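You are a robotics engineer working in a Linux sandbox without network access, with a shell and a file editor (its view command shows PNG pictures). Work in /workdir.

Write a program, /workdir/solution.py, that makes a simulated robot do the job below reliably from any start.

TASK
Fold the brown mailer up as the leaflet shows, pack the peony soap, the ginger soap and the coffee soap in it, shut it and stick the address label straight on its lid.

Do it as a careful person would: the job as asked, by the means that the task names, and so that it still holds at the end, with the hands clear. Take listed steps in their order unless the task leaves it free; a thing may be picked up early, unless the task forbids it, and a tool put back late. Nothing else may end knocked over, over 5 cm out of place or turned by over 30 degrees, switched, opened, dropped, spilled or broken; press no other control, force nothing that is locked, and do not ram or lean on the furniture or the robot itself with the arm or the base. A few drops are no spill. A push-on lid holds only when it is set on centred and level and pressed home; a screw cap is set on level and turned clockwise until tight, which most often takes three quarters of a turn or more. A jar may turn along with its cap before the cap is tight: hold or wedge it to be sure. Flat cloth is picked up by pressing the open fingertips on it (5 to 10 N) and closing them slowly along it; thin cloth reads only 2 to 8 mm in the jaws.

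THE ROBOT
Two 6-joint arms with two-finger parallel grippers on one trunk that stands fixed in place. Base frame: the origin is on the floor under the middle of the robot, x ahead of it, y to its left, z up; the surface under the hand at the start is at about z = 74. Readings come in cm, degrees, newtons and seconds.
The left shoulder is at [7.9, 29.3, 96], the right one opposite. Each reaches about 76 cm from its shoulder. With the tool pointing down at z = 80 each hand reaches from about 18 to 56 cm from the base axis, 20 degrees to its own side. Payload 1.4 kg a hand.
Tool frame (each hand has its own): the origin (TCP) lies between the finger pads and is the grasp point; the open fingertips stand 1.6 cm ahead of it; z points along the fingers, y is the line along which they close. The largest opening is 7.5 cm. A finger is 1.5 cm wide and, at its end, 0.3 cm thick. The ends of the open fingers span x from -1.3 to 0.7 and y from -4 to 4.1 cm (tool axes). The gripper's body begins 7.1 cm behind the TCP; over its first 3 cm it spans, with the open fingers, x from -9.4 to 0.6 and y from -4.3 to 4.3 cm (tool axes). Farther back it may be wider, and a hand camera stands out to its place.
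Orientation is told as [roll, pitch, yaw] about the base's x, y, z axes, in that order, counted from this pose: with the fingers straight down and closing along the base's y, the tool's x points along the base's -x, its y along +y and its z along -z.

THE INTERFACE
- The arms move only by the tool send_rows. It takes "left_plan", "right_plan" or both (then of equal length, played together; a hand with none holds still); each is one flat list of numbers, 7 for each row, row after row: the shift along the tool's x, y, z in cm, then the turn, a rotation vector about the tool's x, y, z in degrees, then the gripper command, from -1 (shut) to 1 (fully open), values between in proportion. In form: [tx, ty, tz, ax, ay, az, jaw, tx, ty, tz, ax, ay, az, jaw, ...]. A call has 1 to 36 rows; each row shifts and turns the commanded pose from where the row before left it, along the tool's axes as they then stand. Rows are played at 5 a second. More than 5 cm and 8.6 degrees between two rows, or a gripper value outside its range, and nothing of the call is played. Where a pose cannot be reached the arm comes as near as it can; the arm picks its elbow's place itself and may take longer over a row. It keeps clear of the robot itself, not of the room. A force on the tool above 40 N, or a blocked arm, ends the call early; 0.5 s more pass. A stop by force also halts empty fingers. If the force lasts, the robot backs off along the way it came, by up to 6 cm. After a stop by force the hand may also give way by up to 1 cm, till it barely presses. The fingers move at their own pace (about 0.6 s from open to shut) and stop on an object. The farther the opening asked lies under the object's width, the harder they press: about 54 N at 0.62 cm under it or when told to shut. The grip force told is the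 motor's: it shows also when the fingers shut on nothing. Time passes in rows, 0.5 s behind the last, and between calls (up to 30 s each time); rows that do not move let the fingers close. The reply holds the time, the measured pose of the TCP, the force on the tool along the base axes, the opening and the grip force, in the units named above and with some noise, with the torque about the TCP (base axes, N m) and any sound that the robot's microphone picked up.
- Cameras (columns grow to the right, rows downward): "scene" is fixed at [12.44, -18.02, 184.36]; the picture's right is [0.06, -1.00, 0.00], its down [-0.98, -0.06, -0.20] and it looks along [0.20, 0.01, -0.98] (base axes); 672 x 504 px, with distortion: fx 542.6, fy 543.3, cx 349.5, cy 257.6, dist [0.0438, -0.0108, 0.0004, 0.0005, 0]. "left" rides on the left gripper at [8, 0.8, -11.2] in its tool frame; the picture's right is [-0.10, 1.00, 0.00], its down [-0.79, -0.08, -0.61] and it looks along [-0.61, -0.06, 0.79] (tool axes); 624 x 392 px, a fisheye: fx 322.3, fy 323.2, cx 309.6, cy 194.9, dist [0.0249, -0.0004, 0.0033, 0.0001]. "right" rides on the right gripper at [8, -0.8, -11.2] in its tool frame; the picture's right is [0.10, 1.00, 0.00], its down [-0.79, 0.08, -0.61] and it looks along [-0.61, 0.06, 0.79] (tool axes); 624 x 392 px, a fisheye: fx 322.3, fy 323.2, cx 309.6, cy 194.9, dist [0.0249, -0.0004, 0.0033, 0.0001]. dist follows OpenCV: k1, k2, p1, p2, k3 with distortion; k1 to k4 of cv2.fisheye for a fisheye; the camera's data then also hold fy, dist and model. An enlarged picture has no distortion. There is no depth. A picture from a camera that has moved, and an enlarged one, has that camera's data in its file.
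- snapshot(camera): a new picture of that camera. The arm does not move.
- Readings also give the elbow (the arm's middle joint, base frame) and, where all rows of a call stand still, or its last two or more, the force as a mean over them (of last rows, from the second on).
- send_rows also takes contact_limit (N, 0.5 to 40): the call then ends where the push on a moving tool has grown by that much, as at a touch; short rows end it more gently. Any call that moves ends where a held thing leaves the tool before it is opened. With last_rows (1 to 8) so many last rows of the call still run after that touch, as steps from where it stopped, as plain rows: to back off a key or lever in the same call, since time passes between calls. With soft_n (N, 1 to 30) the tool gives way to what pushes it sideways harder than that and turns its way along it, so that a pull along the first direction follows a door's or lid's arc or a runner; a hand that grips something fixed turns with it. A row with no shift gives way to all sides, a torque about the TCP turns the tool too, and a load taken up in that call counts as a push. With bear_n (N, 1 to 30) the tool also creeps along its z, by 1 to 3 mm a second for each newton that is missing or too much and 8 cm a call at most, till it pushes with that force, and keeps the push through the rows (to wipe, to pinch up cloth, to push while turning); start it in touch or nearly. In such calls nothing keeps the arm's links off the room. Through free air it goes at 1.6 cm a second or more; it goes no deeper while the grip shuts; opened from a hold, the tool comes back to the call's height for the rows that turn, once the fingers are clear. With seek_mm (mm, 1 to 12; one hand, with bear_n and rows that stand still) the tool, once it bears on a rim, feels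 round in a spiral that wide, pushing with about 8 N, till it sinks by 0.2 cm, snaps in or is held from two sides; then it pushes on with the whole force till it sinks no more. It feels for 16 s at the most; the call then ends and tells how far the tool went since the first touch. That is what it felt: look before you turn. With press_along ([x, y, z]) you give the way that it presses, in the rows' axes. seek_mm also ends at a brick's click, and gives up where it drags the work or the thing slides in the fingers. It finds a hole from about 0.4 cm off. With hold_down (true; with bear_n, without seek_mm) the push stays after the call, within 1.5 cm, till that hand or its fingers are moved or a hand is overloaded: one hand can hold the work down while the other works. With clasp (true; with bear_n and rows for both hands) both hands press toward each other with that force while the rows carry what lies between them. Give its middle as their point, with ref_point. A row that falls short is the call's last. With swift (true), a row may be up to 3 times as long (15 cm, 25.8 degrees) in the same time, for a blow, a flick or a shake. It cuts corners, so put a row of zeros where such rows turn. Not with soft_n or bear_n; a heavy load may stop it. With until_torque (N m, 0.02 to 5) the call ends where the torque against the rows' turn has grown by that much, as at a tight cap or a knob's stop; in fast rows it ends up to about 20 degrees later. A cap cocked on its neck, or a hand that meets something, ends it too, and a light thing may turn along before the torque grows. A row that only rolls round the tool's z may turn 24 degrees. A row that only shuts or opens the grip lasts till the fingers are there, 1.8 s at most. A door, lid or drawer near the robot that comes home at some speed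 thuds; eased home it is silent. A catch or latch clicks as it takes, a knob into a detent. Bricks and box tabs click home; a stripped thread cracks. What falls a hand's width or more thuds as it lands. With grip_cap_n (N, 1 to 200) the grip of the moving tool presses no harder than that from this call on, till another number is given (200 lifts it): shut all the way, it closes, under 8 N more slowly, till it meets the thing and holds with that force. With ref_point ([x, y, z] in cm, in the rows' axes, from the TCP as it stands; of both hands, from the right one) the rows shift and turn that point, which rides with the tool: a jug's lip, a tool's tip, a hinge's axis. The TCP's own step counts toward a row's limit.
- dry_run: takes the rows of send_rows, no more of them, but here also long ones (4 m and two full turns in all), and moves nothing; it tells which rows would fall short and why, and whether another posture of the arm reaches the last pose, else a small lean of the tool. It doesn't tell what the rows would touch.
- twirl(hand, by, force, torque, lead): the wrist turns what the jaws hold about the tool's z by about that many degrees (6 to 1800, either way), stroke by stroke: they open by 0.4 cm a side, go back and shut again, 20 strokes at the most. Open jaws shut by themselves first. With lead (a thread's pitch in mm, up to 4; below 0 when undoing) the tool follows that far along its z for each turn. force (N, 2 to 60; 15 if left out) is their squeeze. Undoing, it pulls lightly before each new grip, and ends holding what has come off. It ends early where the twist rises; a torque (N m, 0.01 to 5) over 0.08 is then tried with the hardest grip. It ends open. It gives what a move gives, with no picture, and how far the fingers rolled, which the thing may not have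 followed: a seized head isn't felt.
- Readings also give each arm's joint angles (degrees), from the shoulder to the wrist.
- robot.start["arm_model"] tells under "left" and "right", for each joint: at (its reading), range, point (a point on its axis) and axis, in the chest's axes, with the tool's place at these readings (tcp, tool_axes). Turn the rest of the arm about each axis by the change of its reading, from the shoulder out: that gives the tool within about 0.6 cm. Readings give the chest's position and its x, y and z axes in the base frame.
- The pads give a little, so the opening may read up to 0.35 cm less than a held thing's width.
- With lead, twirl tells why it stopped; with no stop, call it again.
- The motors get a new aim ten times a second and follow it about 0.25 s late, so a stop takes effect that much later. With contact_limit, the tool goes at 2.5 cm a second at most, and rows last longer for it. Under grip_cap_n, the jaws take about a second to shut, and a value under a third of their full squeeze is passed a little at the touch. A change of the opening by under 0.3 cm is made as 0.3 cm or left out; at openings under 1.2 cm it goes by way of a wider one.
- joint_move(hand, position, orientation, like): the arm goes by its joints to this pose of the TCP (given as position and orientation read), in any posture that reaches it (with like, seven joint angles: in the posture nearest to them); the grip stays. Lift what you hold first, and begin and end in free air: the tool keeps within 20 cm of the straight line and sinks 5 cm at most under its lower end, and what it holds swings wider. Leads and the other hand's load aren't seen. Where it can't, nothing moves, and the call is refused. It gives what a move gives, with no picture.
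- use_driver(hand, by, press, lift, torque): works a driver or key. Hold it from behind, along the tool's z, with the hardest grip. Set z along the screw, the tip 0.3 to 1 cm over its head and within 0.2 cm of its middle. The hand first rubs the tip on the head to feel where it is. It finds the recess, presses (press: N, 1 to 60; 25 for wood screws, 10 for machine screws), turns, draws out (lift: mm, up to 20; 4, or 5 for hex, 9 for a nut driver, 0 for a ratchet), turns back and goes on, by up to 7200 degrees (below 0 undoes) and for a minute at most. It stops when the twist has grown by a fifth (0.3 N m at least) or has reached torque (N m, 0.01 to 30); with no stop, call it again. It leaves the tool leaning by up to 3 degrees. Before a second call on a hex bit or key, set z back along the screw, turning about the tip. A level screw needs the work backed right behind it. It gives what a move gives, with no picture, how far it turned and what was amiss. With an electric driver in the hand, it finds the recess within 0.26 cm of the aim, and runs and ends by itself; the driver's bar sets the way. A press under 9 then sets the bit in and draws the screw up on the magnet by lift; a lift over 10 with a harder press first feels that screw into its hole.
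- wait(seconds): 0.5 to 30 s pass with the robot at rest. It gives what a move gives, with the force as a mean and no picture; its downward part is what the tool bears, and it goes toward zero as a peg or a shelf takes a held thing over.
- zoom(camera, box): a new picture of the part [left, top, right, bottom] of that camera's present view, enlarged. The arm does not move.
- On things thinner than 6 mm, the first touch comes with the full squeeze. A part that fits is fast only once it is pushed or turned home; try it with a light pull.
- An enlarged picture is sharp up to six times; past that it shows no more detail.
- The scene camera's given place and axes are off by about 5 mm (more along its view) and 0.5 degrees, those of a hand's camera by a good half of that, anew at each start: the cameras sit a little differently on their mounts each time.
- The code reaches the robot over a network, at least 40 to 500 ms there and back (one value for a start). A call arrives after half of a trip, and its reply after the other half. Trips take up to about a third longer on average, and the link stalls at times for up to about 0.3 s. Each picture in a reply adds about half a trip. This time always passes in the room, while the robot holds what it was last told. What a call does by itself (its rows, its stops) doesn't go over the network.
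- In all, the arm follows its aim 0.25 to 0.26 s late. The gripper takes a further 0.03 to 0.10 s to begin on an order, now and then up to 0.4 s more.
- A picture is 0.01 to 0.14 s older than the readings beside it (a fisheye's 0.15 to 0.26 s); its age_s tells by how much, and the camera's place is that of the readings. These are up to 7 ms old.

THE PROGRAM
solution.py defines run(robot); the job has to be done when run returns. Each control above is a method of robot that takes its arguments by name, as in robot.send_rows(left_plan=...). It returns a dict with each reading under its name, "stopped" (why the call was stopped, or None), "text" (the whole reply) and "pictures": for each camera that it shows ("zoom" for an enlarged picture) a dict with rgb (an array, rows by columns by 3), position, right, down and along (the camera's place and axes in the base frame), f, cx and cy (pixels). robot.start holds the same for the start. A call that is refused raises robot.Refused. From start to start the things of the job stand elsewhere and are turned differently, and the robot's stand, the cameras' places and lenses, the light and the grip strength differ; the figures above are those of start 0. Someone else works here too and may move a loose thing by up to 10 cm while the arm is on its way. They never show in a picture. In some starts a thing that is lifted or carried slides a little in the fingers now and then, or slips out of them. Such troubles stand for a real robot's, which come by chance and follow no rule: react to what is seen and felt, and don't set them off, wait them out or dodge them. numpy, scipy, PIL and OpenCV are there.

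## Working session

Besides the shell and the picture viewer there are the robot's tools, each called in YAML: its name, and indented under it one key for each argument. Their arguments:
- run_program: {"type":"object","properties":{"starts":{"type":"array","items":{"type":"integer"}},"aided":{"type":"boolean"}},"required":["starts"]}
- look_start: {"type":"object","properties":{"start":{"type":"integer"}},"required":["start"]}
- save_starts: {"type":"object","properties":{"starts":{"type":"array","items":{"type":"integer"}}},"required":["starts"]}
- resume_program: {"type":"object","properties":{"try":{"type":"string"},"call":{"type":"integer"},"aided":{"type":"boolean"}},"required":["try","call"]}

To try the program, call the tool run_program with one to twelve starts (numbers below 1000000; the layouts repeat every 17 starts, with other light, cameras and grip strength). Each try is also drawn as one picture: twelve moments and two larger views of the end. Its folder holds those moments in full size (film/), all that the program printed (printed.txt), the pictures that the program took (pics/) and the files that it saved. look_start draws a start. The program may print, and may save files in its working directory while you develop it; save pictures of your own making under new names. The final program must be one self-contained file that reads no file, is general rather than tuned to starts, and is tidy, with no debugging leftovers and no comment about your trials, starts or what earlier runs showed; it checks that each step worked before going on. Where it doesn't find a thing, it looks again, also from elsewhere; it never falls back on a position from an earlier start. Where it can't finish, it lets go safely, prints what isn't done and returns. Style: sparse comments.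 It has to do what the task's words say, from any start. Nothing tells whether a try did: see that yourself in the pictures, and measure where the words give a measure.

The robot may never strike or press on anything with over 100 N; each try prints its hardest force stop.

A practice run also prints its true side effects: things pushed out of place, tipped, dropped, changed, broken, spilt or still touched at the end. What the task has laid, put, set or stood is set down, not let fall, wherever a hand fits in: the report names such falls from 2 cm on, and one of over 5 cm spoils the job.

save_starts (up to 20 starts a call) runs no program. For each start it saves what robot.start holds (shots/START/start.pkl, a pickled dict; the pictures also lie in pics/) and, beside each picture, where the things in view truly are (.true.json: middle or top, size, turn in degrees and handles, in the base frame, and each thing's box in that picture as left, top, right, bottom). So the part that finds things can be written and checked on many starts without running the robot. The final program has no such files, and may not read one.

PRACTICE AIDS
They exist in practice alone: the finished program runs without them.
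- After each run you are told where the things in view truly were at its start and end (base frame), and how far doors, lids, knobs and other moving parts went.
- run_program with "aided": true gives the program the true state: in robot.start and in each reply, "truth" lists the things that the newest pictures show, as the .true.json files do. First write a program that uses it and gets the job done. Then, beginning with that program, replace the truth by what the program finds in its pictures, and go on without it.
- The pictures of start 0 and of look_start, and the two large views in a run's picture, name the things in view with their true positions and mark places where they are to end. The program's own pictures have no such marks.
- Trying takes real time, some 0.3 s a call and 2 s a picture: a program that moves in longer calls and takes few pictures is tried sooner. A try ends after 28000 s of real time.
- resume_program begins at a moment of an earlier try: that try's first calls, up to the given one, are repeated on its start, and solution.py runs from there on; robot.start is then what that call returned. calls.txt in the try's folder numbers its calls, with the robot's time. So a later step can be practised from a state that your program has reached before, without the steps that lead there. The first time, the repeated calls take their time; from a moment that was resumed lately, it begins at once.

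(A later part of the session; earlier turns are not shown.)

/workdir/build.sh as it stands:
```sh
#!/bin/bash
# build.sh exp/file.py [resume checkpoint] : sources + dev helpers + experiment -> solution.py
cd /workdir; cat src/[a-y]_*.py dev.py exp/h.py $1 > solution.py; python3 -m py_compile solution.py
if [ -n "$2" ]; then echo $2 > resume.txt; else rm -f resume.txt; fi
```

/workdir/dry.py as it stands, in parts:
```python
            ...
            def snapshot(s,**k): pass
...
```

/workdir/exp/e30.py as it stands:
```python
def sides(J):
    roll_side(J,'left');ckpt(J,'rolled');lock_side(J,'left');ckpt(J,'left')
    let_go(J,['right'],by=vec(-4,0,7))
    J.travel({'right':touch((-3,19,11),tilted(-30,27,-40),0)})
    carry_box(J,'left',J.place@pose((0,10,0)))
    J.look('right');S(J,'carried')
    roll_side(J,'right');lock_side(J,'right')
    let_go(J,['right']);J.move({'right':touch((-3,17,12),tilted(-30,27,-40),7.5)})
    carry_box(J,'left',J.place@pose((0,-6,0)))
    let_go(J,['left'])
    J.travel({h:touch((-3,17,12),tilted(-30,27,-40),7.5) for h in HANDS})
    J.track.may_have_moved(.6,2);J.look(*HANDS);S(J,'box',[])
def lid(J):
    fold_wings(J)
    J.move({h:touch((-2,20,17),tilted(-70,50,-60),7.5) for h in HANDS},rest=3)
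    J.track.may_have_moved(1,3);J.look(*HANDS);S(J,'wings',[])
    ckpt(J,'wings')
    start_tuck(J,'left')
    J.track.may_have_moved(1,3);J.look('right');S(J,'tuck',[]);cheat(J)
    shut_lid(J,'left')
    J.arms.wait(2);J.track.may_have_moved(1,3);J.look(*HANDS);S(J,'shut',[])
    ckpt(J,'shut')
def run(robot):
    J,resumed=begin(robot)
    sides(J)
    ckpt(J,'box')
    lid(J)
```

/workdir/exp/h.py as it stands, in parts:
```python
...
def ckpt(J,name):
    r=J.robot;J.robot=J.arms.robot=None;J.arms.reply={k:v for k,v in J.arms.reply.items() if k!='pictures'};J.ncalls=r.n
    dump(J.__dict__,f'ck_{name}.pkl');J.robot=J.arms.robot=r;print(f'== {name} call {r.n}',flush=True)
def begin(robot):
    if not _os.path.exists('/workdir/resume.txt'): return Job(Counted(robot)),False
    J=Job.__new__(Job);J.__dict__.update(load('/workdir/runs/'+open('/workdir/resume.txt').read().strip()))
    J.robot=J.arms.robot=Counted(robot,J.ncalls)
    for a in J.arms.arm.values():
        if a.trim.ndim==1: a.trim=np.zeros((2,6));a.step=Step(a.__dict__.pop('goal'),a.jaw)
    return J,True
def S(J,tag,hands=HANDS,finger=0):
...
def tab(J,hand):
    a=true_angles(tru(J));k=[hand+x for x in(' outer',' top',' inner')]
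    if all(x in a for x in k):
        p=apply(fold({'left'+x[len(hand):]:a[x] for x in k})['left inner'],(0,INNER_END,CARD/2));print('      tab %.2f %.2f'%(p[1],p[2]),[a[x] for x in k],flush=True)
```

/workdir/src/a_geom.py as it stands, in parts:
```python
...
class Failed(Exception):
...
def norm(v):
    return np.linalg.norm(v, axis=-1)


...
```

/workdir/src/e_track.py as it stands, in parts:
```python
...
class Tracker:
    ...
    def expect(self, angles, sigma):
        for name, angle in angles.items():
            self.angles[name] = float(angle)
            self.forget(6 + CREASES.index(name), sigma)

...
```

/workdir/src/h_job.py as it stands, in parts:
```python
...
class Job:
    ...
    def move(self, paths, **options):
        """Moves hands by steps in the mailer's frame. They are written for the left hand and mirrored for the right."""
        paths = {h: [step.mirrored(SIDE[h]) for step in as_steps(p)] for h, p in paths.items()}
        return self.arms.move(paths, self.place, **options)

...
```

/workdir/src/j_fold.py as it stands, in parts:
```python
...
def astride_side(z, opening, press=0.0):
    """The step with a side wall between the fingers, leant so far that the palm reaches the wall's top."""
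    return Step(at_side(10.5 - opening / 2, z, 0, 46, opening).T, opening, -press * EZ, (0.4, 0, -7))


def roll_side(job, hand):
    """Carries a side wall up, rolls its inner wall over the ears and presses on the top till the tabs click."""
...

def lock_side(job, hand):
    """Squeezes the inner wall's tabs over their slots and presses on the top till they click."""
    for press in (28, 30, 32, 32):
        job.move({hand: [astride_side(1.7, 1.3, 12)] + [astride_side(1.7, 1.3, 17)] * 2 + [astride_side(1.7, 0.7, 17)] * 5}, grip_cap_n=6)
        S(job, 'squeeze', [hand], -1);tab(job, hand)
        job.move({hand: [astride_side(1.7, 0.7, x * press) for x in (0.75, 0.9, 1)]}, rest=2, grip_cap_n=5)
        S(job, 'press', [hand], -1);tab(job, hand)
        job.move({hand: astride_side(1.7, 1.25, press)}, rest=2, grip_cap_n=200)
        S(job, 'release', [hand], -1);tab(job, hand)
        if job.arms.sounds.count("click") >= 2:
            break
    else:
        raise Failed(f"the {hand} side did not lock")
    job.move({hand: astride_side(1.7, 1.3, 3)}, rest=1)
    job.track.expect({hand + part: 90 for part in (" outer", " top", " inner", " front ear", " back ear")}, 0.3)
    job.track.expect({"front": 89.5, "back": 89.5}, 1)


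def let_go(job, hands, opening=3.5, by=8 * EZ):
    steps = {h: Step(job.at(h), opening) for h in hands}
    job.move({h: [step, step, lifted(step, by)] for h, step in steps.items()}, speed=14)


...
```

```bash
cd /workdir && for r in 052 053 054 055 056; do echo "--- $r"; sed -e 's/M\[[^]]*\] -*[0-9]*//' runs/${r}_start10/printed.txt | grep -v '^Trace\|^  File\|^    ' | cut -c1-150 | tail -14; grep -h 'tab ' runs/${r}_start10/printed.txt | tr -s ' ' | tr '\n' ';' | cut -c1-900; echo; done
```

```text
--- 052
arc l[2. 8.8 8.6] e[ 0.1 -0.1 0.4][-1. -1. -0.] x[ 2. -4. -3.] w4.3  lbe91 lfe90 li49 lo90 lt12 rbe88 rfe92 
roll l[2.6 6.3 4.5] e[ 0.3 -0.4 0.2][-1. -1. -0.] x[-0. -2. -3.] w4.4  li119 lt10 
roll l[2.9 9.3 3.4] e[ 0.5 -0.5 1.4][ 0. -2. -1.] x[ 8. -2. -16.] w1.4 g9  li126 lt46 rw-2 
  !! 163 |stopped in row 3 (left hand): the held thing left the tool; the commanded pose is now the measured one
press l[ 2.5 10.2 1.3] e[ 0.1 0.3 -0.4][-0. -1. 1.] x[ -1. 1. -16.] w1.2  li109 lt70 
press l[ 2.5 10.2 1.2] e[ 0.1 0.4 -0.5][-0. -1. 1.] x[ -1. 1. -17.] w1.3   
press l[ 2.5 10.4 1.2] e[ 0.1 0.5 -0.5][ 0. -1. 1.] x[ -1. 1. -19.] w1.1 g4   
press l[ 2.5 10.3 1.2] e[ 0.1 0.4 -0.5][ 0. -1. 0.] x[ -1. 1. -19.] w1.3   
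<run_path>.Failed: the left side did not lock

--- 053
== rolled call 163
squeeze l[ 2.7 10. 1.9] e[ 0.3 -0.1 0.2][ 0. -1. -0.] x[ 1. 0. -14.] w0.9 g9  li118 lt62 
press l[ 2.2 10.3 1.2] e[-0.2 0.2 -0.5][ 1. -0. -1.] x[ 2. 0. -20.] w0.9 g9   
release l[2.3 9.9 1.2] e[-0.1 0.1 -0.5][ 0. -0. 0.] x[ 2. 0. -21.] w1.4 g10  li104 lt71 
squeeze l[2.7 9.7 1.8] e[ 0.2 -0.1 0.1][-0. -1. 0.] x[ 1. 0. -14.] w1.3 g6  li106 
press l[ 2.3 10. 1.2] e[-0.2 0.2 -0.5][ 1. -0. 0.] x[ 2. 0. -22.] w1.3 g6   
release l[ 2.3 10. 1.2] e[-0.2 0.2 -0.5][ 1. -0. 0.] x[ 2. 0. -22.] w1.3 g6   
squeeze l[2.7 9.7 1.8] e[ 0.3 -0.1 0.1][-1. -1. 0.] x[ 1. 0. -13.] w1.3 g5   
press l[ 2.3 10.2 1.2] e[-0.1 0.3 -0.5][ 0. -0. 0.] x[ 2. 0. -22.] w1.3 g5   
release l[ 2.3 10.1 1.2] e[-0.1 0.3 -0.5][ 0. -0. 0.] x[ 2. 0. -22.] w1.3 g5   
squeeze l[2.7 9.7 1.8] e[ 0.3 -0.2 0.1][-0. -1. 0.] x[ 1. 0. -13.] w1.3 g4   
press l[ 2.3 10.2 1.2] e[-0.1 0.3 -0.5][0. 0. 0.] x[ 1. 0. -22.] w1.3 g4   
release l[ 2.3 10.2 1.1] e[-0.1 0.3 -0.6][0. 0. 0.] x[ 1. 0. -22.] w1.3 g4   
<run_path>.Failed: the left side did not lock
 tab 10.15 0.84 [90.3, 62.2, 117.6]; tab 10.15 0.83 [90.2, 63.5, 116.3]; tab 9.50 0.78 [90.0, 70.7, 103.6]; tab 9.61 0.78 [90.0, 69.8, 105.5]; tab 9.62 0.78 [90.0, 69.9, 105.5]; tab 9.64 0.78 [89.9, 69.9, 105.6]; tab 9.65 0.78 [89.8, 70.0, 105.6]; tab 9.66 0.78 [89.8, 70.1, 105.6]; tab 9.66 0.78 [89.7, 70.1, 105.6]; tab 9.67 0.78 [89.7, 69.9, 105.9]; tab 9.68 0.78 [89.7, 70.0, 105.9]; tab 9.68 0.78 [89.7, 70.0, 105.9];

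--- 054
p9 3 l[2.9 9.7 2.1] e[ 0.5 -0.3 0.4][-1. -2. 0.] x[-1. -0. -6.] w1.1 g3  lbe90 lfe90 li121 lo90 lt56 rbe88 rfe92 rw-2 
p13 6 l[2.9 9.4 2. ] e[ 0.5 -0.6 0.3][-1. -2. 0.] x[ 1. 1. -9.] w1.6  li112 lt60 
p17 7 l[2.8 9.5 1.9] e[ 0.3 -0.4 0.2][-1. -1. 1.] x[ 1. 2. -11.] w1.6  li109 lt64 
p21 7 l[2.6 9.7 1.7] e[ 0.1 -0.3 -0. ][-1. -1. 1.] x[ 1. 2. -14.] w1.6  li102 lt72 
p25 7 l[2.5 9.7 1.5] e[ 0.1 -0.2 -0.2][-1. -1. 1.] x[ 1. 2. -17.] w1.6   
p28 7 l[2.4 9.8 1.2] e[-0.1 -0.1 -0.5][-1. -1. 1.] x[ 1. 2. -18.] w1.6   
p28 11 l[2.4 9.9 1.2] e[-0. -0. -0.5][-1. -1. 2.] x[ -0. 3. -15.] w1.6   
 tab 9.79 0.94 [90.4, 53.8, 122.3]; tab 9.87 0.92 [90.4, 55.8, 121.1]; tab 9.40 0.92 [89.8, 60.5, 112.5]; tab 9.41 0.88 [89.7, 64.2, 109.0]; tab 9.41 0.79 [89.5, 71.6, 101.9]; tab 9.41 0.79 [89.4, 72.4, 101.1]; tab 9.41 0.79 [89.4, 72.4, 101.1]; tab 9.41 0.79 [89.4, 72.5, 101.0];

--- 055
p21 1.5 f24 l[2.3 9.7 1.6] e[-0.1 -0.1 -0.1][-0. -0. -0.] x[ 2. 0. -16.] w1.4  lbe90 lfe90 li104 lo90 lt71 rbe88 rfe92 rw-2 
p21 0.7 f26 l[2.3 9.9 1.5] e[-0.2 -0. -0.2][-0. -0. -0.] x[ 2. 0. -16.] w1.2 g19  li106 lt69 
p30 0.7 f30 l[ 2. 10.1 1.1] e[-0.4 0.2 -0.6][ 0. 1. -0.] x[ 2. 1. -21.] w1.2 g18   
p30 1.03 f30 l[ 2. 10.1 1.1] e[-0.4 0.2 -0.6][ 0. 1. -0.] x[ 2. 1. -21.] w1.2 g17   
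p30 1.4 f27 l[2. 9.9 1.1] e[-0.4 0.2 -0.6][ 0. 1. -0.] x[ 2. 1. -21.] w1.5   
p21 1.4 f13 l[2.6 9.5 1.8] e[ 0.2 -0.2 0.1][-1. -0. 0.] x[ 1. 1. -13.] w1.5   
p21 0.7 f12 l[ 2.6 10. 1.8] e[ 0.1 -0. 0.1][ 0. -0. -0.] x[ 2. 0. -14.] w0.9 g21  li110 
p30 0.7 f28 l[ 2. 10.5 1.1] e[-0.4 0.4 -0.6][ 1. 1. -1.] x[ 2. 0. -21.] w0.9 g20  lt72 
p30 1.03 f29 l[ 2. 10.3 1.1] e[-0.4 0.4 -0.6][ 1. 1. -0.] x[ 2. 0. -21.] w1.1 g4  lt69 
p30 1.4 f29 l[ 2.1 10.1 1.1] e[-0.4 0.3 -0.6][0. 1. 0.] x[ 2. 0. -21.] w1.4   
p21 1.4 f16 l[2.7 9.6 1.8] e[ 0.2 -0.2 0.1][-1. -1. 0.] x[ 1. 0. -13.] w1.4   
 tab 9.79 0.94 [90.4, 53.8, 122.3]; tab 9.54 0.78 [89.6, 71.0, 103.7]; tab 9.63 0.78 [90.3, 69.4, 106.1]; tab 9.66 0.78 [90.3, 69.3, 106.4]; tab 9.68 0.78 [90.3, 69.2, 106.7]; tab 9.69 0.78 [89.6, 70.5, 105.5]; tab 9.69 0.78 [89.6, 70.3, 105.7]; tab 10.15 0.75 [90.1, 70.6, 109.5]; tab 10.15 0.74 [89.9, 71.6, 108.5]; tab 10.00 0.77 [90.1, 69.1, 109.6]; tab 10.01 0.77 [89.8, 69.8, 109.0]; tab 10.00 0.77 [89.8, 69.7, 109.0];

--- 056
p8 0.7 c12 f15 l[3. 9.9 2.5] e[ 0.6 -0.2 0.8][-0. -2. -0.] x[ 2. -0. -9.] w0.9 g12  lbe90 lfe90 li120 lo90 lt60 rbe88 rfe92 rw-2 
p29 0.7 c1 f29 l[ 2.4 10.4 1.7] e[-0. 0.4 -0. ][ 1. -1. -1.] x[ 3. -0. -23.] w0.9 g38   
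p29 0.7 c1 f29 l[ 2.4 10.4 1.7] e[-0. 0.3 -0. ][ 1. -1. -1.] x[ 3. -0. -23.] w0.9 g38   
p29 0.7 c1 f29 l[ 2.4 10.4 1.7] e[-0. 0.3 -0. ][ 2. -2. -1.] x[ 4. -0. -26.] w0.9 g38   
p29 0.7 c1 f27 l[ 2.4 10.4 1.7] e[-0. 0.3 -0. ][ 2. -2. -1.] x[ 4. -0. -26.] w0.9 g38   
  !! 170 |stopped in row 2 (left hand): the force on the tool passed its limit at 40 N (the readings are from after the stop); the commanded pose is n
p29 1.03 c200 f5 l[2.8 9.6 2.1] e[0. 0. 0.1][ 0. -0. -0.] x[-0. 0. -0.] w1.4  li108 lt69 
p29 1.4 c200 f31 l[ 2.1 10.1 1.1] e[-0.3 0.2 -0.6][ 0. -0. -0.] x[ 2. 1. -22.] w1.4  lt70 
 tab 9.79 0.94 [90.4, 53.8, 122.3]; tab 10.13 0.87 [90.4, 59.7, 119.8]; tab 10.15 0.86 [90.4, 60.2, 119.5]; tab 10.15 0.86 [90.4, 60.3, 119.4]; tab 10.14 0.86 [90.4, 60.3, 119.3]; tab 10.15 0.86 [90.4, 60.5, 119.2]; tab 9.72 0.79 [90.0, 68.6, 107.6]; tab 9.77 0.77 [89.7, 70.3, 106.4];
```

```bash
cd /workdir && cat > exp/e31.py <<'EOF'
def run(robot):
    J,resumed=begin(robot);h='left'
    J.robot.snapshot(camera='scene');tab(J,h)
    def go(op,presses,cap=200,rest=2,pitch=None):
        st=[astride_side(1.7,op,p) for p in presses]
        J.move({h:st},rest=rest,grip_cap_n=cap);S(J,f'p{presses[-1]} {op} c{cap} f{norm(J.arms[h].force):.0f} W{J.arms[h].width} G{J.arms.reply["left_gripper_force"]}',[h],-1);tab(J,h)
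        return J.arms.sounds.count('click')>=2
    J.arms.sounds=''
    for op in (1.0,.98,.96):
        go(1.4,(8,))
        go(op,(8,))
        if go(op,(14,20)): break
        if go(op,(25,29)): break
        if go(op,(33,)): break
        go(op,(20,8))
EOF
./build.sh exp/e31.py 053_start10/ck_rolled.pkl
```

```text
(no output)
```

resume_program:
  try: "053_start10"
  call: 163
  aided: true

```text
start 10: the program ran to its end; ended at 322 s after 6 calls; force stops 0; side effects: parcel right back ear is still touched; parcel left side is still touched; parcel left inner is still touched; parcel right dust is still touched; parcel left roll is still touched; picture: runs/058_start10/film.png
truly, at the start (base frame, cm): brown mailer middle [37.3, -3.3, 74.1], turned -107.0 degrees; peony soap middle [35.1, 31.4, 75.0], turned -165.0 degrees; brown mailer inside top [37.7, -3.4, 74.3], turned -107.0 degrees; ginger soap middle [59.8, 26.1, 75.0], turned -124.0 degrees; coffee soap middle [49.0, 29.2, 75.0], turned -1.0 degrees; address label middle [38.6, -40.0, 81.6], turned -86.0 degrees; brown mailer right outer wall middle [33.2, -16.9, 74.1], turned to -0.0 degrees (shut 90.0, open 0.0); brown mailer front wall middle [28.4, -0.6, 74.1], turned to 0.0 degrees (shut 90.0, open 0.0); brown mailer right front ear middle [24.7, -13.2, 74.1], turned to -0.0 degrees (shut 90.0, open 0.0); brown mailer right wall top middle [32.1, -20.5, 74.1], turned to 0.0 degrees (shut 90.0, open 0.0); brown mailer back wall middle [46.2, -6.0, 74.1], turned to -0.0 degrees (shut 90.0, open 0.0); brown mailer right back ear middle [42.3, -18.5, 74.1], turned to 0.0 degrees (shut 90.0, open 0.0); brown mailer right inner wall middle [31.0, -24.0, 74.1], turned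 to 0.0 degrees (shut 90.0, open 0.0); brown mailer left front ear middle [32.3, 11.9, 74.1], turned to -0.0 degrees (shut 90.0, open 0.0); brown mailer left outer wall middle [41.4, 10.3, 74.1], turned to -0.0 degrees (shut 90.0, open 0.0); brown mailer right lid wing middle [51.4, -20.3, 74.1], turned to 0.0 degrees (shut 90.0, open 0.0)
truly, at the end (base frame, cm): brown mailer middle [38.6, -1.7, 74.1], turned -95.0 degrees; peony soap middle [35.1, 31.4, 75.0], turned -165.0 degrees; brown mailer inside top [39.0, -1.8, 74.3], turned -95.0 degrees; ginger soap middle [59.8, 26.1, 75.0], turned -124.0 degrees; coffee soap middle [49.0, 29.2, 75.0], turned -1.0 degrees; address label middle [38.6, -40.0, 81.6], turned -86.0 degrees; brown mailer left outer wall middle [39.6, 9.1, 77.6], turned to 89.7 degrees (shut 90.0, open 0.0); brown mailer left inner wall middle [39.6, 8.4, 77.7], turned to 99.5 degrees (shut 90.0, open 0.0); brown mailer right back ear middle [41.1, -12.6, 77.5], turned to 87.4 degrees (shut 90.0, open 0.0); brown mailer left back ear middle [43.0, 8.4, 77.5], turned to 89.5 degrees (shut 90.0, open 0.0); brown mailer left wall top middle [39.6, 8.7, 81.0], turned to 80.8 degrees (shut 90.0, open 0.0); brown mailer left front ear middle [36.2, 9.1, 77.6], turned to 89.5 degrees (shut 90.0, open 0.0); brown mailer right front ear middle [34.3, -11.8, 77.6], turned to 92.0 degrees (shut 90.0, open 0.0); brown mailer right outer wall middle [37.3, -15.9, 74.2], turned to 0.7 degrees (shut 90.0, open 0.0); brown mailer right lid wing middle [44.5, -14.5, 86.7], turned to -2.0 degrees (shut 90.0, open 0.0); brown mailer right wall top middle [37.0, -19.6, 74.2], turned to -0.8 degrees (shut 90.0, open 0.0)
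truly, parts that move: brown mailer right outer wall turns from 90 (shut) to 0 (open) degrees: -0 at the start, -0 to 0.7 on the way, 0.7 at the end; brown mailer front wall turns from 90 (shut) to 0 (open) degrees: 0 at the start, 0 to 0 on the way, 0 at the end; brown mailer right front ear turns from 90 (shut) to 0 (open) degrees: -0 at the start, -0 to 92 on the way, 92 at the end; brown mailer right wall top turns from 90 (shut) to 0 (open) degrees: 0 at the start, -0.8 to 0 on the way, -0.8 at the end; brown mailer back wall turns from 90 (shut) to 0 (open) degrees: -0 at the start, -0 to -0 on the way, -0 at the end; brown mailer right back ear turns from 90 (shut) to 0 (open) degrees: 0 at the start, 0 to 87.6 on the way, 87.4 at the end; brown mailer right inner wall turns from 90 (shut) to 0 (open) degrees: 0 at the start, 0 to 0 on the way, 0 at the end; brown mailer left front ear turns from 90 (shut) to 0 (open) degrees: -0 at the start, -0 to 90 on the way, 89.5 at the end
      tab 9.79 0.94 [90.4, 53.8, 122.3]
p8 1.4 c200 f12 W1.48 G0.8 l[2.7 9.5 2.1] e[ 0.3 -0.3 0.4][-1. -1. -0.] x[ 1. 0. -7.] w1.5 M[ 0.5 -0.2] -2 lbe90 lfe90 li122 lo90 lt52 rbe88 rfe92 rw-2 
      tab 9.52 0.98 [90.3, 52.1, 121.5]
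  !! 166 |stopped in row 3 (left hand): the held thing left the tool; the commanded pose is now the measured one
p8 1.0 c200 f10 W0.99 G3.2 l[2.7 9.8 2. ] e[ 0.2 -0.2 0.3][-1. -1. -0.] x[ 0. 0. -7.] w1.0 g3 M[ 0.5 -0.2] -2 li120 lt59 
      tab 10.06 0.88 [90.4, 59.0, 119.8]
p20 1.0 c200 f23 W0.99 G2.2 l[ 2.5 10.1 1.7] e[ 0.1 0.1 -0. ][ 0. -0. -0.] x[ 1. 0. -14.] w1.0 g2 M[ 0.5 -0.2] -2 li110 lt70 
      tab 10.14 0.76 [90.0, 69.8, 110.2]
p29 1.0 c200 f25 W0.99 G3.0 l[ 2.1 10.5 1. ] e[-0.3 0.5 -0.7][1. 0. 0.] x[ 1. 0. -19.] w1.0 g3 M[ 0.5 -0.2] -2 li100 lt81 |heard: click, click
      tab 10.15 0.64 [89.7, 80.8, 99.5]
```

```bash
cd /workdir && python3 - <<'EOF'
import re
s=open('src/j_fold.py').read()
a=s.index('def lock_side'); b=s.index('def let_go(job, hands')
s=s[:a]+'''def lock_side(job, hand):
    """Sets the inner wall's tabs over their slots, without pinching, and presses on the top till they click."""
    for opening, press in ((1.0, 29), (1.05, 30), (0.97, 31), (1.0, 32), (1.09, 32)):
        job.move({hand: [astride_side(1.7, 1.4, 8)] * 2 + [astride_side(1.7, opening, x) for x in (8, 8, 8, 14, 20, 25, press)]}, rest=2)
        S(job, 'press', [hand], -1);tab(job, hand)
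        job.move({hand: [astride_side(1.7, 1.35, x) for x in (press, press, press, 20, 8)]})
        S(job, 'release', [hand], -1);tab(job, hand)
        if job.arms.sounds.count("click") >= 2:
            break
    else:
        raise Failed(f"the {hand} side did not lock")
    job.move({hand: astride_side(1.7, 1.35, 3)}, rest=1)
    job.track.expect({hand + part: 90 for part in (" outer", " top", " inner", " front ear", " back ear")}, 0.3)
    job.track.expect({"front": 89.5, "back": 89.5}, 1)


'''+s[b:]
open('src/j_fold.py','w').write(s)
s=open('exp/e30.py').read()
s=s.replace("    roll_side(J,'left');ckpt(J,'rolled');lock_side","    J.robot.snapshot(camera='scene');lock_side")
open('exp/e30.py','w').write(s)
EOF
./build.sh exp/e30.py 053_start10/ck_rolled.pkl
```

```text
(no output)
```

resume_program:
  try: "053_start10"
  call: 163
  aided: true

```text
start 10: the program ran to its end; ended at 442 s after 71 calls; force stops 0; side effects: parcel flap is still touched; picture: runs/059_start10/film.png
truly, at the start (base frame, cm): brown mailer middle [37.3, -3.3, 74.1], turned -107.0 degrees; peony soap middle [35.1, 31.4, 75.0], turned -165.0 degrees; brown mailer inside top [37.7, -3.4, 74.3], turned -107.0 degrees; ginger soap middle [59.8, 26.1, 75.0], turned -124.0 degrees; coffee soap middle [49.0, 29.2, 75.0], turned -1.0 degrees; address label middle [38.6, -40.0, 81.6], turned -86.0 degrees; brown mailer right outer wall middle [33.2, -16.9, 74.1], turned to -0.0 degrees (shut 90.0, open 0.0); brown mailer front wall middle [28.4, -0.6, 74.1], turned to 0.0 degrees (shut 90.0, open 0.0); brown mailer right front ear middle [24.7, -13.2, 74.1], turned to -0.0 degrees (shut 90.0, open 0.0); brown mailer right wall top middle [32.1, -20.5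, 74.1], turned to 0.0 degrees (shut 90.0, open 0.0); brown mailer back wall middle [46.2, -6.0, 74.1], turned to -0.0 degrees (shut 90.0, open 0.0); brown mailer right back ear middle [42.3, -18.5, 74.1], turned to 0.0 degrees (shut 90.0, open 0.0); brown mailer right inner wall middle [31.0, -24.0, 74.1], turned to 0.0 degrees (shut 90.0, open 0.0); brown mailer left front ear middle [32.3, 11.9, 74.1], turned to -0.0 degrees (shut 90.0, open 0.0); brown mailer left outer wall middle [41.4, 10.3, 74.1], turned to -0.0 degrees (shut 90.0, open 0.0); brown mailer right lid wing middle [51.4, -20.3, 74.1], turned to 0.0 degrees (shut 90.0, open 0.0)
truly, at the end (base frame, cm): brown mailer middle [38.6, 1.0, 74.2], turned -93.0 degrees; ginger soap middle [59.8, 26.1, 75.0], turned -124.0 degrees; coffee soap middle [49.0, 29.2, 75.0], turned -1.0 degrees; address label middle [38.6, -40.0, 81.6], turned -86.0 degrees; brown mailer tuck flap middle [31.4, 1.3, 86.1], turned to 36.8 degrees (shut 90.0, open 0.0); brown mailer lid middle [39.4, 0.9, 83.7], turned to 59.9 degrees (shut 90.0, open 0.0); brown mailer front wall middle [32.8, 1.2, 77.5], turned to 90.4 degrees (shut 90.0, open 0.0); brown mailer right lid wing middle [38.9, -11.3, 84.0], turned to -6.1 degrees (shut 90.0, open 0.0); brown mailer left wall top middle [39.1, 11.5, 80.9], turned to 93.7 degrees (shut 90.0, open 0.0); brown mailer left lid wing middle [40.1, 13.1, 84.0], turned to -7.7 degrees (shut 90.0, open 0.0); brown mailer left front ear middle [35.9, 11.6, 77.4], turned to 89.5 degrees (shut 90.0, open 0.0); brown mailer left inner wall middle [39.1, 11.1, 77.6], turned to 85.7 degrees (shut 90.0, open 0.0); brown mailer left outer wall middle [39.1, 11.8, 77.6], turned to 89.6 degrees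 (shut 90.0, open 0.0); brown mailer right wall top middle [38.1, -9.5, 80.9], turned to 94.8 degrees (shut 90.0, open 0.0); brown mailer back wall middle [44.5, 0.7, 77.6], turned to 91.1 degrees (shut 90.0, open 0.0); brown mailer right outer wall middle [38.1, -9.9, 77.6], turned to 89.6 degrees (shut 90.0, open 0.0)
truly, parts that move: brown mailer right outer wall turns from 90 (shut) to 0 (open) degrees: -0 at the start, -0 to 90.4 on the way, 89.6 at the end; brown mailer front wall turns from 90 (shut) to 0 (open) degrees: 0 at the start, 0 to 91.1 on the way, 90.4 at the end; brown mailer right front ear turns from 90 (shut) to 0 (open) degrees: -0 at the start, -0 to 92 on the way, 89.5 at the end; brown mailer right wall top turns from 90 (shut) to 0 (open) degrees: 0 at the start, -0.8 to 95.5 on the way, 94.8 at the end; brown mailer back wall turns from 90 (shut) to 0 (open) degrees: -0 at the start, -0 to 91.2 on the way, 91.1 at the end; brown mailer right back ear turns from 90 (shut) to 0 (open) degrees: 0 at the start, 0 to 90.5 on the way, 89.5 at the end; brown mailer right inner wall turns from 90 (shut) to 0 (open) degrees: 0 at the start, 0 to 123.9 on the way, 92.6 at the end; brown mailer left front ear turns from 90 (shut) to 0 (open) degrees: -0 at the start, -0 to 90 on the way, 89.5 at the end
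ed (arm near the other arm); the commanded pose is now the measured one
  !! 203 |left hand out of reach, approached as far as the arm can: row 2 (row 2: the arm would meet the other arm; short by 0.4 cm and 6.0 degrees)
free l[ 4. 9.4 12.7] e[0.2 0.4 0.1][ 0. -1. -9.] x[-14. 2. 17.] w0.2 g60 r[ 3.7 9.1 12.2] e[-0.1 0.1 -0.4][-0. 1. -6.] x[-7. 3. 9.] w0.2 g60 M[0.5 0.1] -1 lw100 rw100 |left hand out of reach, approached as far as the arm can: row 2 (row 2: the arm would meet the other arm; short by 0.4 cm and 6.0 degrees)
  !! 204 |left hand out of reach, approached as far as the arm can: row 15 (row 15: joint 4 at its end (1 is at the shoulder); short by 1.2 cm and 8.0 degrees)
swept l[ 3.4 4.7 14.6] e[ 0.5 -2.9 0.3][-2. 1. -3.] x[2. 4. 4.] w3.1 r[ 3. 6.4 15.6] e[-0. -1.2 1.3][-3. -1. -7.] x[ 5. -8. -4.] w3.1 M[ 0.2 -2.1] -5 B90 lw44 L2 rw44 
  !! 208 |stopped in row 9 (right hand): the held thing left the tool; the commanded pose is now the measured one
flat l[ 5.3 5.3 14.5] e[-0.3 -0.8 0.3][-1. -0. -1.] x[0. 3. 1.] w0.3 g3 r[ 5.3 4.9 15.3] e[-0.3 -1.2 1. ][-2. -2. -3.] x[ 1. 2. -1.] w0.3 g4 M[-0.3 -1. ] -0 lw6 
  look213  [435 649] [38.57  1.25] -4.2 rw93/38 lw91/20 rt90/87 lt90/82 li90/97
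wings M[-0.1 -0.2] 0 lw20 rw38 
== wings call 213
  !! 217 |stopped in row 20 (left hand): the arm was blocked; the commanded pose is now the measured one
turned l[ 4. 0.7 17.9] e[ 0. -0. 0.][-0. -0. -0.] x[-1. 1. 0.] w0.2 g60 M[1.5 0.2] -1 L7 T76 
  look220  [272 374] [39.18  1.84] -3.4 T38/40 rw94/38 lw91/20 rt90/87 ri90/93 lt90/82 li90/98
tuck M[-0.1 -0.2] 0 li98 L1 T40 
corner l[ 1.3 1.4 17.7] e[0.3 0.4 1.6][-0. -0. 1.] x[ -0. -4. -14.] w3.5 M[-0.5 -0.4] 1 L21 rw36 
lowered l[-0.2 1.4 17. ] e[1.6 0.4 3.2][-2. -4. 1.] x[ -1. -7. -21.] w3.5 M[-0.5 -0.4] 1 li95 lt85 lw15 L28 rt96 rw30 
  !! 226 |stopped in row 6 (left hand): the arm was blocked (hand on something outside); the commanded pose is now the measured one
lowered l[ 0.3 -0.6 17. ] e[0.2 0. 0.2][-0. -0. 0.] x[ 0. -0. -0.] w3.5 M[ 0.4 -2.2] 0 lw11 L31 rw21 T44 
lowered l[-5.1 1.1 7.4] e[-0.6 0.1 -0.4][ 1. 0. -1.] x[ 1. -0. -7.] w3.5 M[ 1. -0.8] 2 tilt1 z74.2 li86 lt95 lw-26 L87 rw-26 T33 
opened l[-2.9 2.8 7.6] e[-1.1 1.8 -2.3][4. 4. 1.] x[-2. 1. -1.] w6.8 M[-1.4 0.3] 1 T37 
pressed l[-2.2 2. 6.8] e[0.1 1. 0. ][2. 1. 1.] x[ 3. -5. -20.] w7.2 M[-0.4 -0.8] 0 T34 
  look234  [118 333] [38.75  1.14] -3.0 T90/37 L91/60 rw90/-6 lt82/94 lw90/-8 li98/86 rt87/95
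shut M[-0.1 -0.1] 0 lw-8 L60 rw-6 T37 
== shut call 234
```

```bash
cd /workdir && sed -e 's/^ *//' runs/059_start10/printed.txt | head -42 | cut -c1-220
```

```text
!! 165 |stopped in row 6 (left hand): the held thing left the tool; the commanded pose is now the measured one
press l[ 2. 10.3 1. ] e[-0.4 0.3 -0.7][ 1. 0. -0.] x[ 2. 0. -21.] w1.0 g4 M[ 0.5 -0.2] -2 lbe90 lfe90 li100 lo90 lt81 rbe87 rfe92 rw-2 |heard: click, click
tab 10.15 0.64 [89.7, 80.8, 99.5]
release l[2.8 9.5 1.8] e[ 0.4 -0.3 0.1][-1. -1. 1.] x[-0. 0. -4.] w1.4 M[ 0.5 -0.2] -2 li96 lt84 
tab 10.14 0.59 [89.6, 84.3, 96.0]
== left call 168
look174  [198 344] [39.49  7.78] -3.4 li90/98 lt90/83 B89/86
carried l[ 1.3 11.3 1.6] e[-0.4 0.1 -0.2][ 1. 1. -0.] x[ 3. -0. -13.] w0.8 g60 r[-3.6 28.8 10.7] e[-0. 0.4 -0.3][ 0. 1. -0.] x[ 0. -0. -1.] w0.0 g46 M[-0.2 0.6] 0 tilt1 z74.2 B86 F91 ri26 
arc r[1.1 8.2 8.4] e[-0.9 -0.6 0.2][-1. 1. -2.] x[ 4. -5. -4.] w4.3 M[-0.2 0.6] 0 rbe90 rfe90 ri53 ro90 rt14 
roll r[1.4 5.4 4. ] e[-0.9 -1.3 -0.3][-3. 2. -2.] x[-1. 2. 1.] w4.4 M[-0.1 0.8] 0 ri124 ro87 
!! 182 |stopped in row 5 (right hand): the held thing left the tool; the commanded pose is now the measured one
roll r[1.6 8.4 2.1] e[-0.8 -1.5 0.1][-2. 1. -2.] x[ 5. 1. -8.] w1.3 M[-0. 0.7] 0 ri122 ro90 rt54 
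!! 184 |heard: click, click |stopped in row 10 (right hand): the held thing left the tool; the commanded pose is now the measured one
press r[0.8 9. 0.6] e[-1.7 -1. -1.1][-1. 3. -2.] x[ 5. 2. -22.] w1.0 M[-0. 0.7] 1 ri97 rt83 
tab 10.14 0.61 [89.6, 83.4, 96.9]
release r[1.7 8.3 1.7] e[-0.8 -1.5 0. ][-3. 1. -2.] x[ 3. 2. -6.] w1.4 M[-0. 0.7] 1 ri92 rt88 
tab 10.04 0.56 [89.5, 87.7, 91.7]
look196  [468 586] [38.93  2.74] -4.7 lt90/82 rt90/87 li90/97
box M[-0.1 -0.1] 1 lt82 
== box call 196
pinched l[ 5.9 12.2 12.5] e[ 0. 0.2 -0.1][0. 1. 1.] x[1. 0. 0.] w0.2 g60 r[ 5.7 12.1 12. ] e[-0.2 0.1 -0.6][1. 1. 0.] x[0. 1. 4.] w0.2 g60 M[-0.3 -0.1] -0  
!! 202 |left hand out of reach, approached as far as the arm can: row 17 (row 17: the arm would meet the other arm; short by 0.2 cm and 4.0 degrees) |right hand out of reach, approached as far as the arm can: row 17 (row
turned l[ 4.4 10. 12.5] e[0. 0. 0.][0. 0. 0.] x[ 0. 0. -0.] w0.2 g60 r[ 3.9 9.4 12.1] e[0. 0. 0.][0. 0. 0.] x[ 0. 0. -0.] w0.2 g60 M[0.5 0.3] -1 tilt1 z74.2 lw95 rw90 |left hand out of reach, approached as far as the arm
!! 203 |left hand out of reach, approached as far as the arm can: row 2 (row 2: the arm would meet the other arm; short by 0.4 cm and 6.0 degrees)
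free l[ 4. 9.4 12.7] e[0.2 0.4 0.1][ 0. -1. -9.] x[-14. 2. 17.] w0.2 g60 r[ 3.7 9.1 12.2] e[-0.1 0.1 -0.4][-0. 1. -6.] x[-7. 3. 9.] w0.2 g60 M[0.5 0.1] -1 lw100 rw100 |left hand out of reach, approached as far as the arm
!! 204 |left hand out of reach, approached as far as the arm can: row 15 (row 15: joint 4 at its end (1 is at the shoulder); short by 1.2 cm and 8.0 degrees)
swept l[ 3.4 4.7 14.6] e[ 0.5 -2.9 0.3][-2. 1. -3.] x[2. 4. 4.] w3.1 r[ 3. 6.4 15.6] e[-0. -1.2 1.3][-3. -1. -7.] x[ 5. -8. -4.] w3.1 M[ 0.2 -2.1] -5 B90 lw44 L2 rw44 
!! 208 |stopped in row 9 (right hand): the held thing left the tool; the commanded pose is now the measured one
flat l[ 5.3 5.3 14.5] e[-0.3 -0.8 0.3][-1. -0. -1.] x[0. 3. 1.] w0.3 g3 r[ 5.3 4.9 15.3] e[-0.3 -1.2 1. ][-2. -2. -3.] x[ 1. 2. -1.] w0.3 g4 M[-0.3 -1. ] -0 lw6 
look213  [435 649] [38.57  1.25] -4.2 rw93/38 lw91/20 rt90/87 lt90/82 li90/97
wings M[-0.1 -0.2] 0 lw20 rw38 
== wings call 213
!! 217 |stopped in row 20 (left hand): the arm was blocked; the commanded pose is now the measured one
turned l[ 4. 0.7 17.9] e[ 0. -0. 0.][-0. -0. -0.] x[-1. 1. 0.] w0.2 g60 M[1.5 0.2] -1 L7 T76 
look220  [272 374] [39.18  1.84] -3.4 T38/40 rw94/38 lw91/20 rt90/87 ri90/93 lt90/82 li90/98
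tuck M[-0.1 -0.2] 0 li98 L1 T40 
corner l[ 1.3 1.4 17.7] e[0.3 0.4 1.6][-0. -0. 1.] x[ -0. -4. -14.] w3.5 M[-0.5 -0.4] 1 L21 rw36 
lowered l[-0.2 1.4 17. ] e[1.6 0.4 3.2][-2. -4. 1.] x[ -1. -7. -21.] w3.5 M[-0.5 -0.4] 1 li95 lt85 lw15 L28 rt96 rw30 
!! 226 |stopped in row 6 (left hand): the arm was blocked (hand on something outside); the commanded pose is now the measured one
lowered l[ 0.3 -0.6 17. ] e[0.2 0. 0.2][-0. -0. 0.] x[ 0. -0. -0.] w3.5 M[ 0.4 -2.2] 0 lw11 L31 rw21 T44 
lowered l[-5.1 1.1 7.4] e[-0.6 0.1 -0.4][ 1. 0. -1.] x[ 1. -0. -7.] w3.5 M[ 1. -0.8] 2 tilt1 z74.2 li86 lt95 lw-26 L87 rw-26 T33 
opened l[-2.9 2.8 7.6] e[-1.1 1.8 -2.3][4. 4. 1.] x[-2. 1. -1.] w6.8 M[-1.4 0.3] 1 T37 
```

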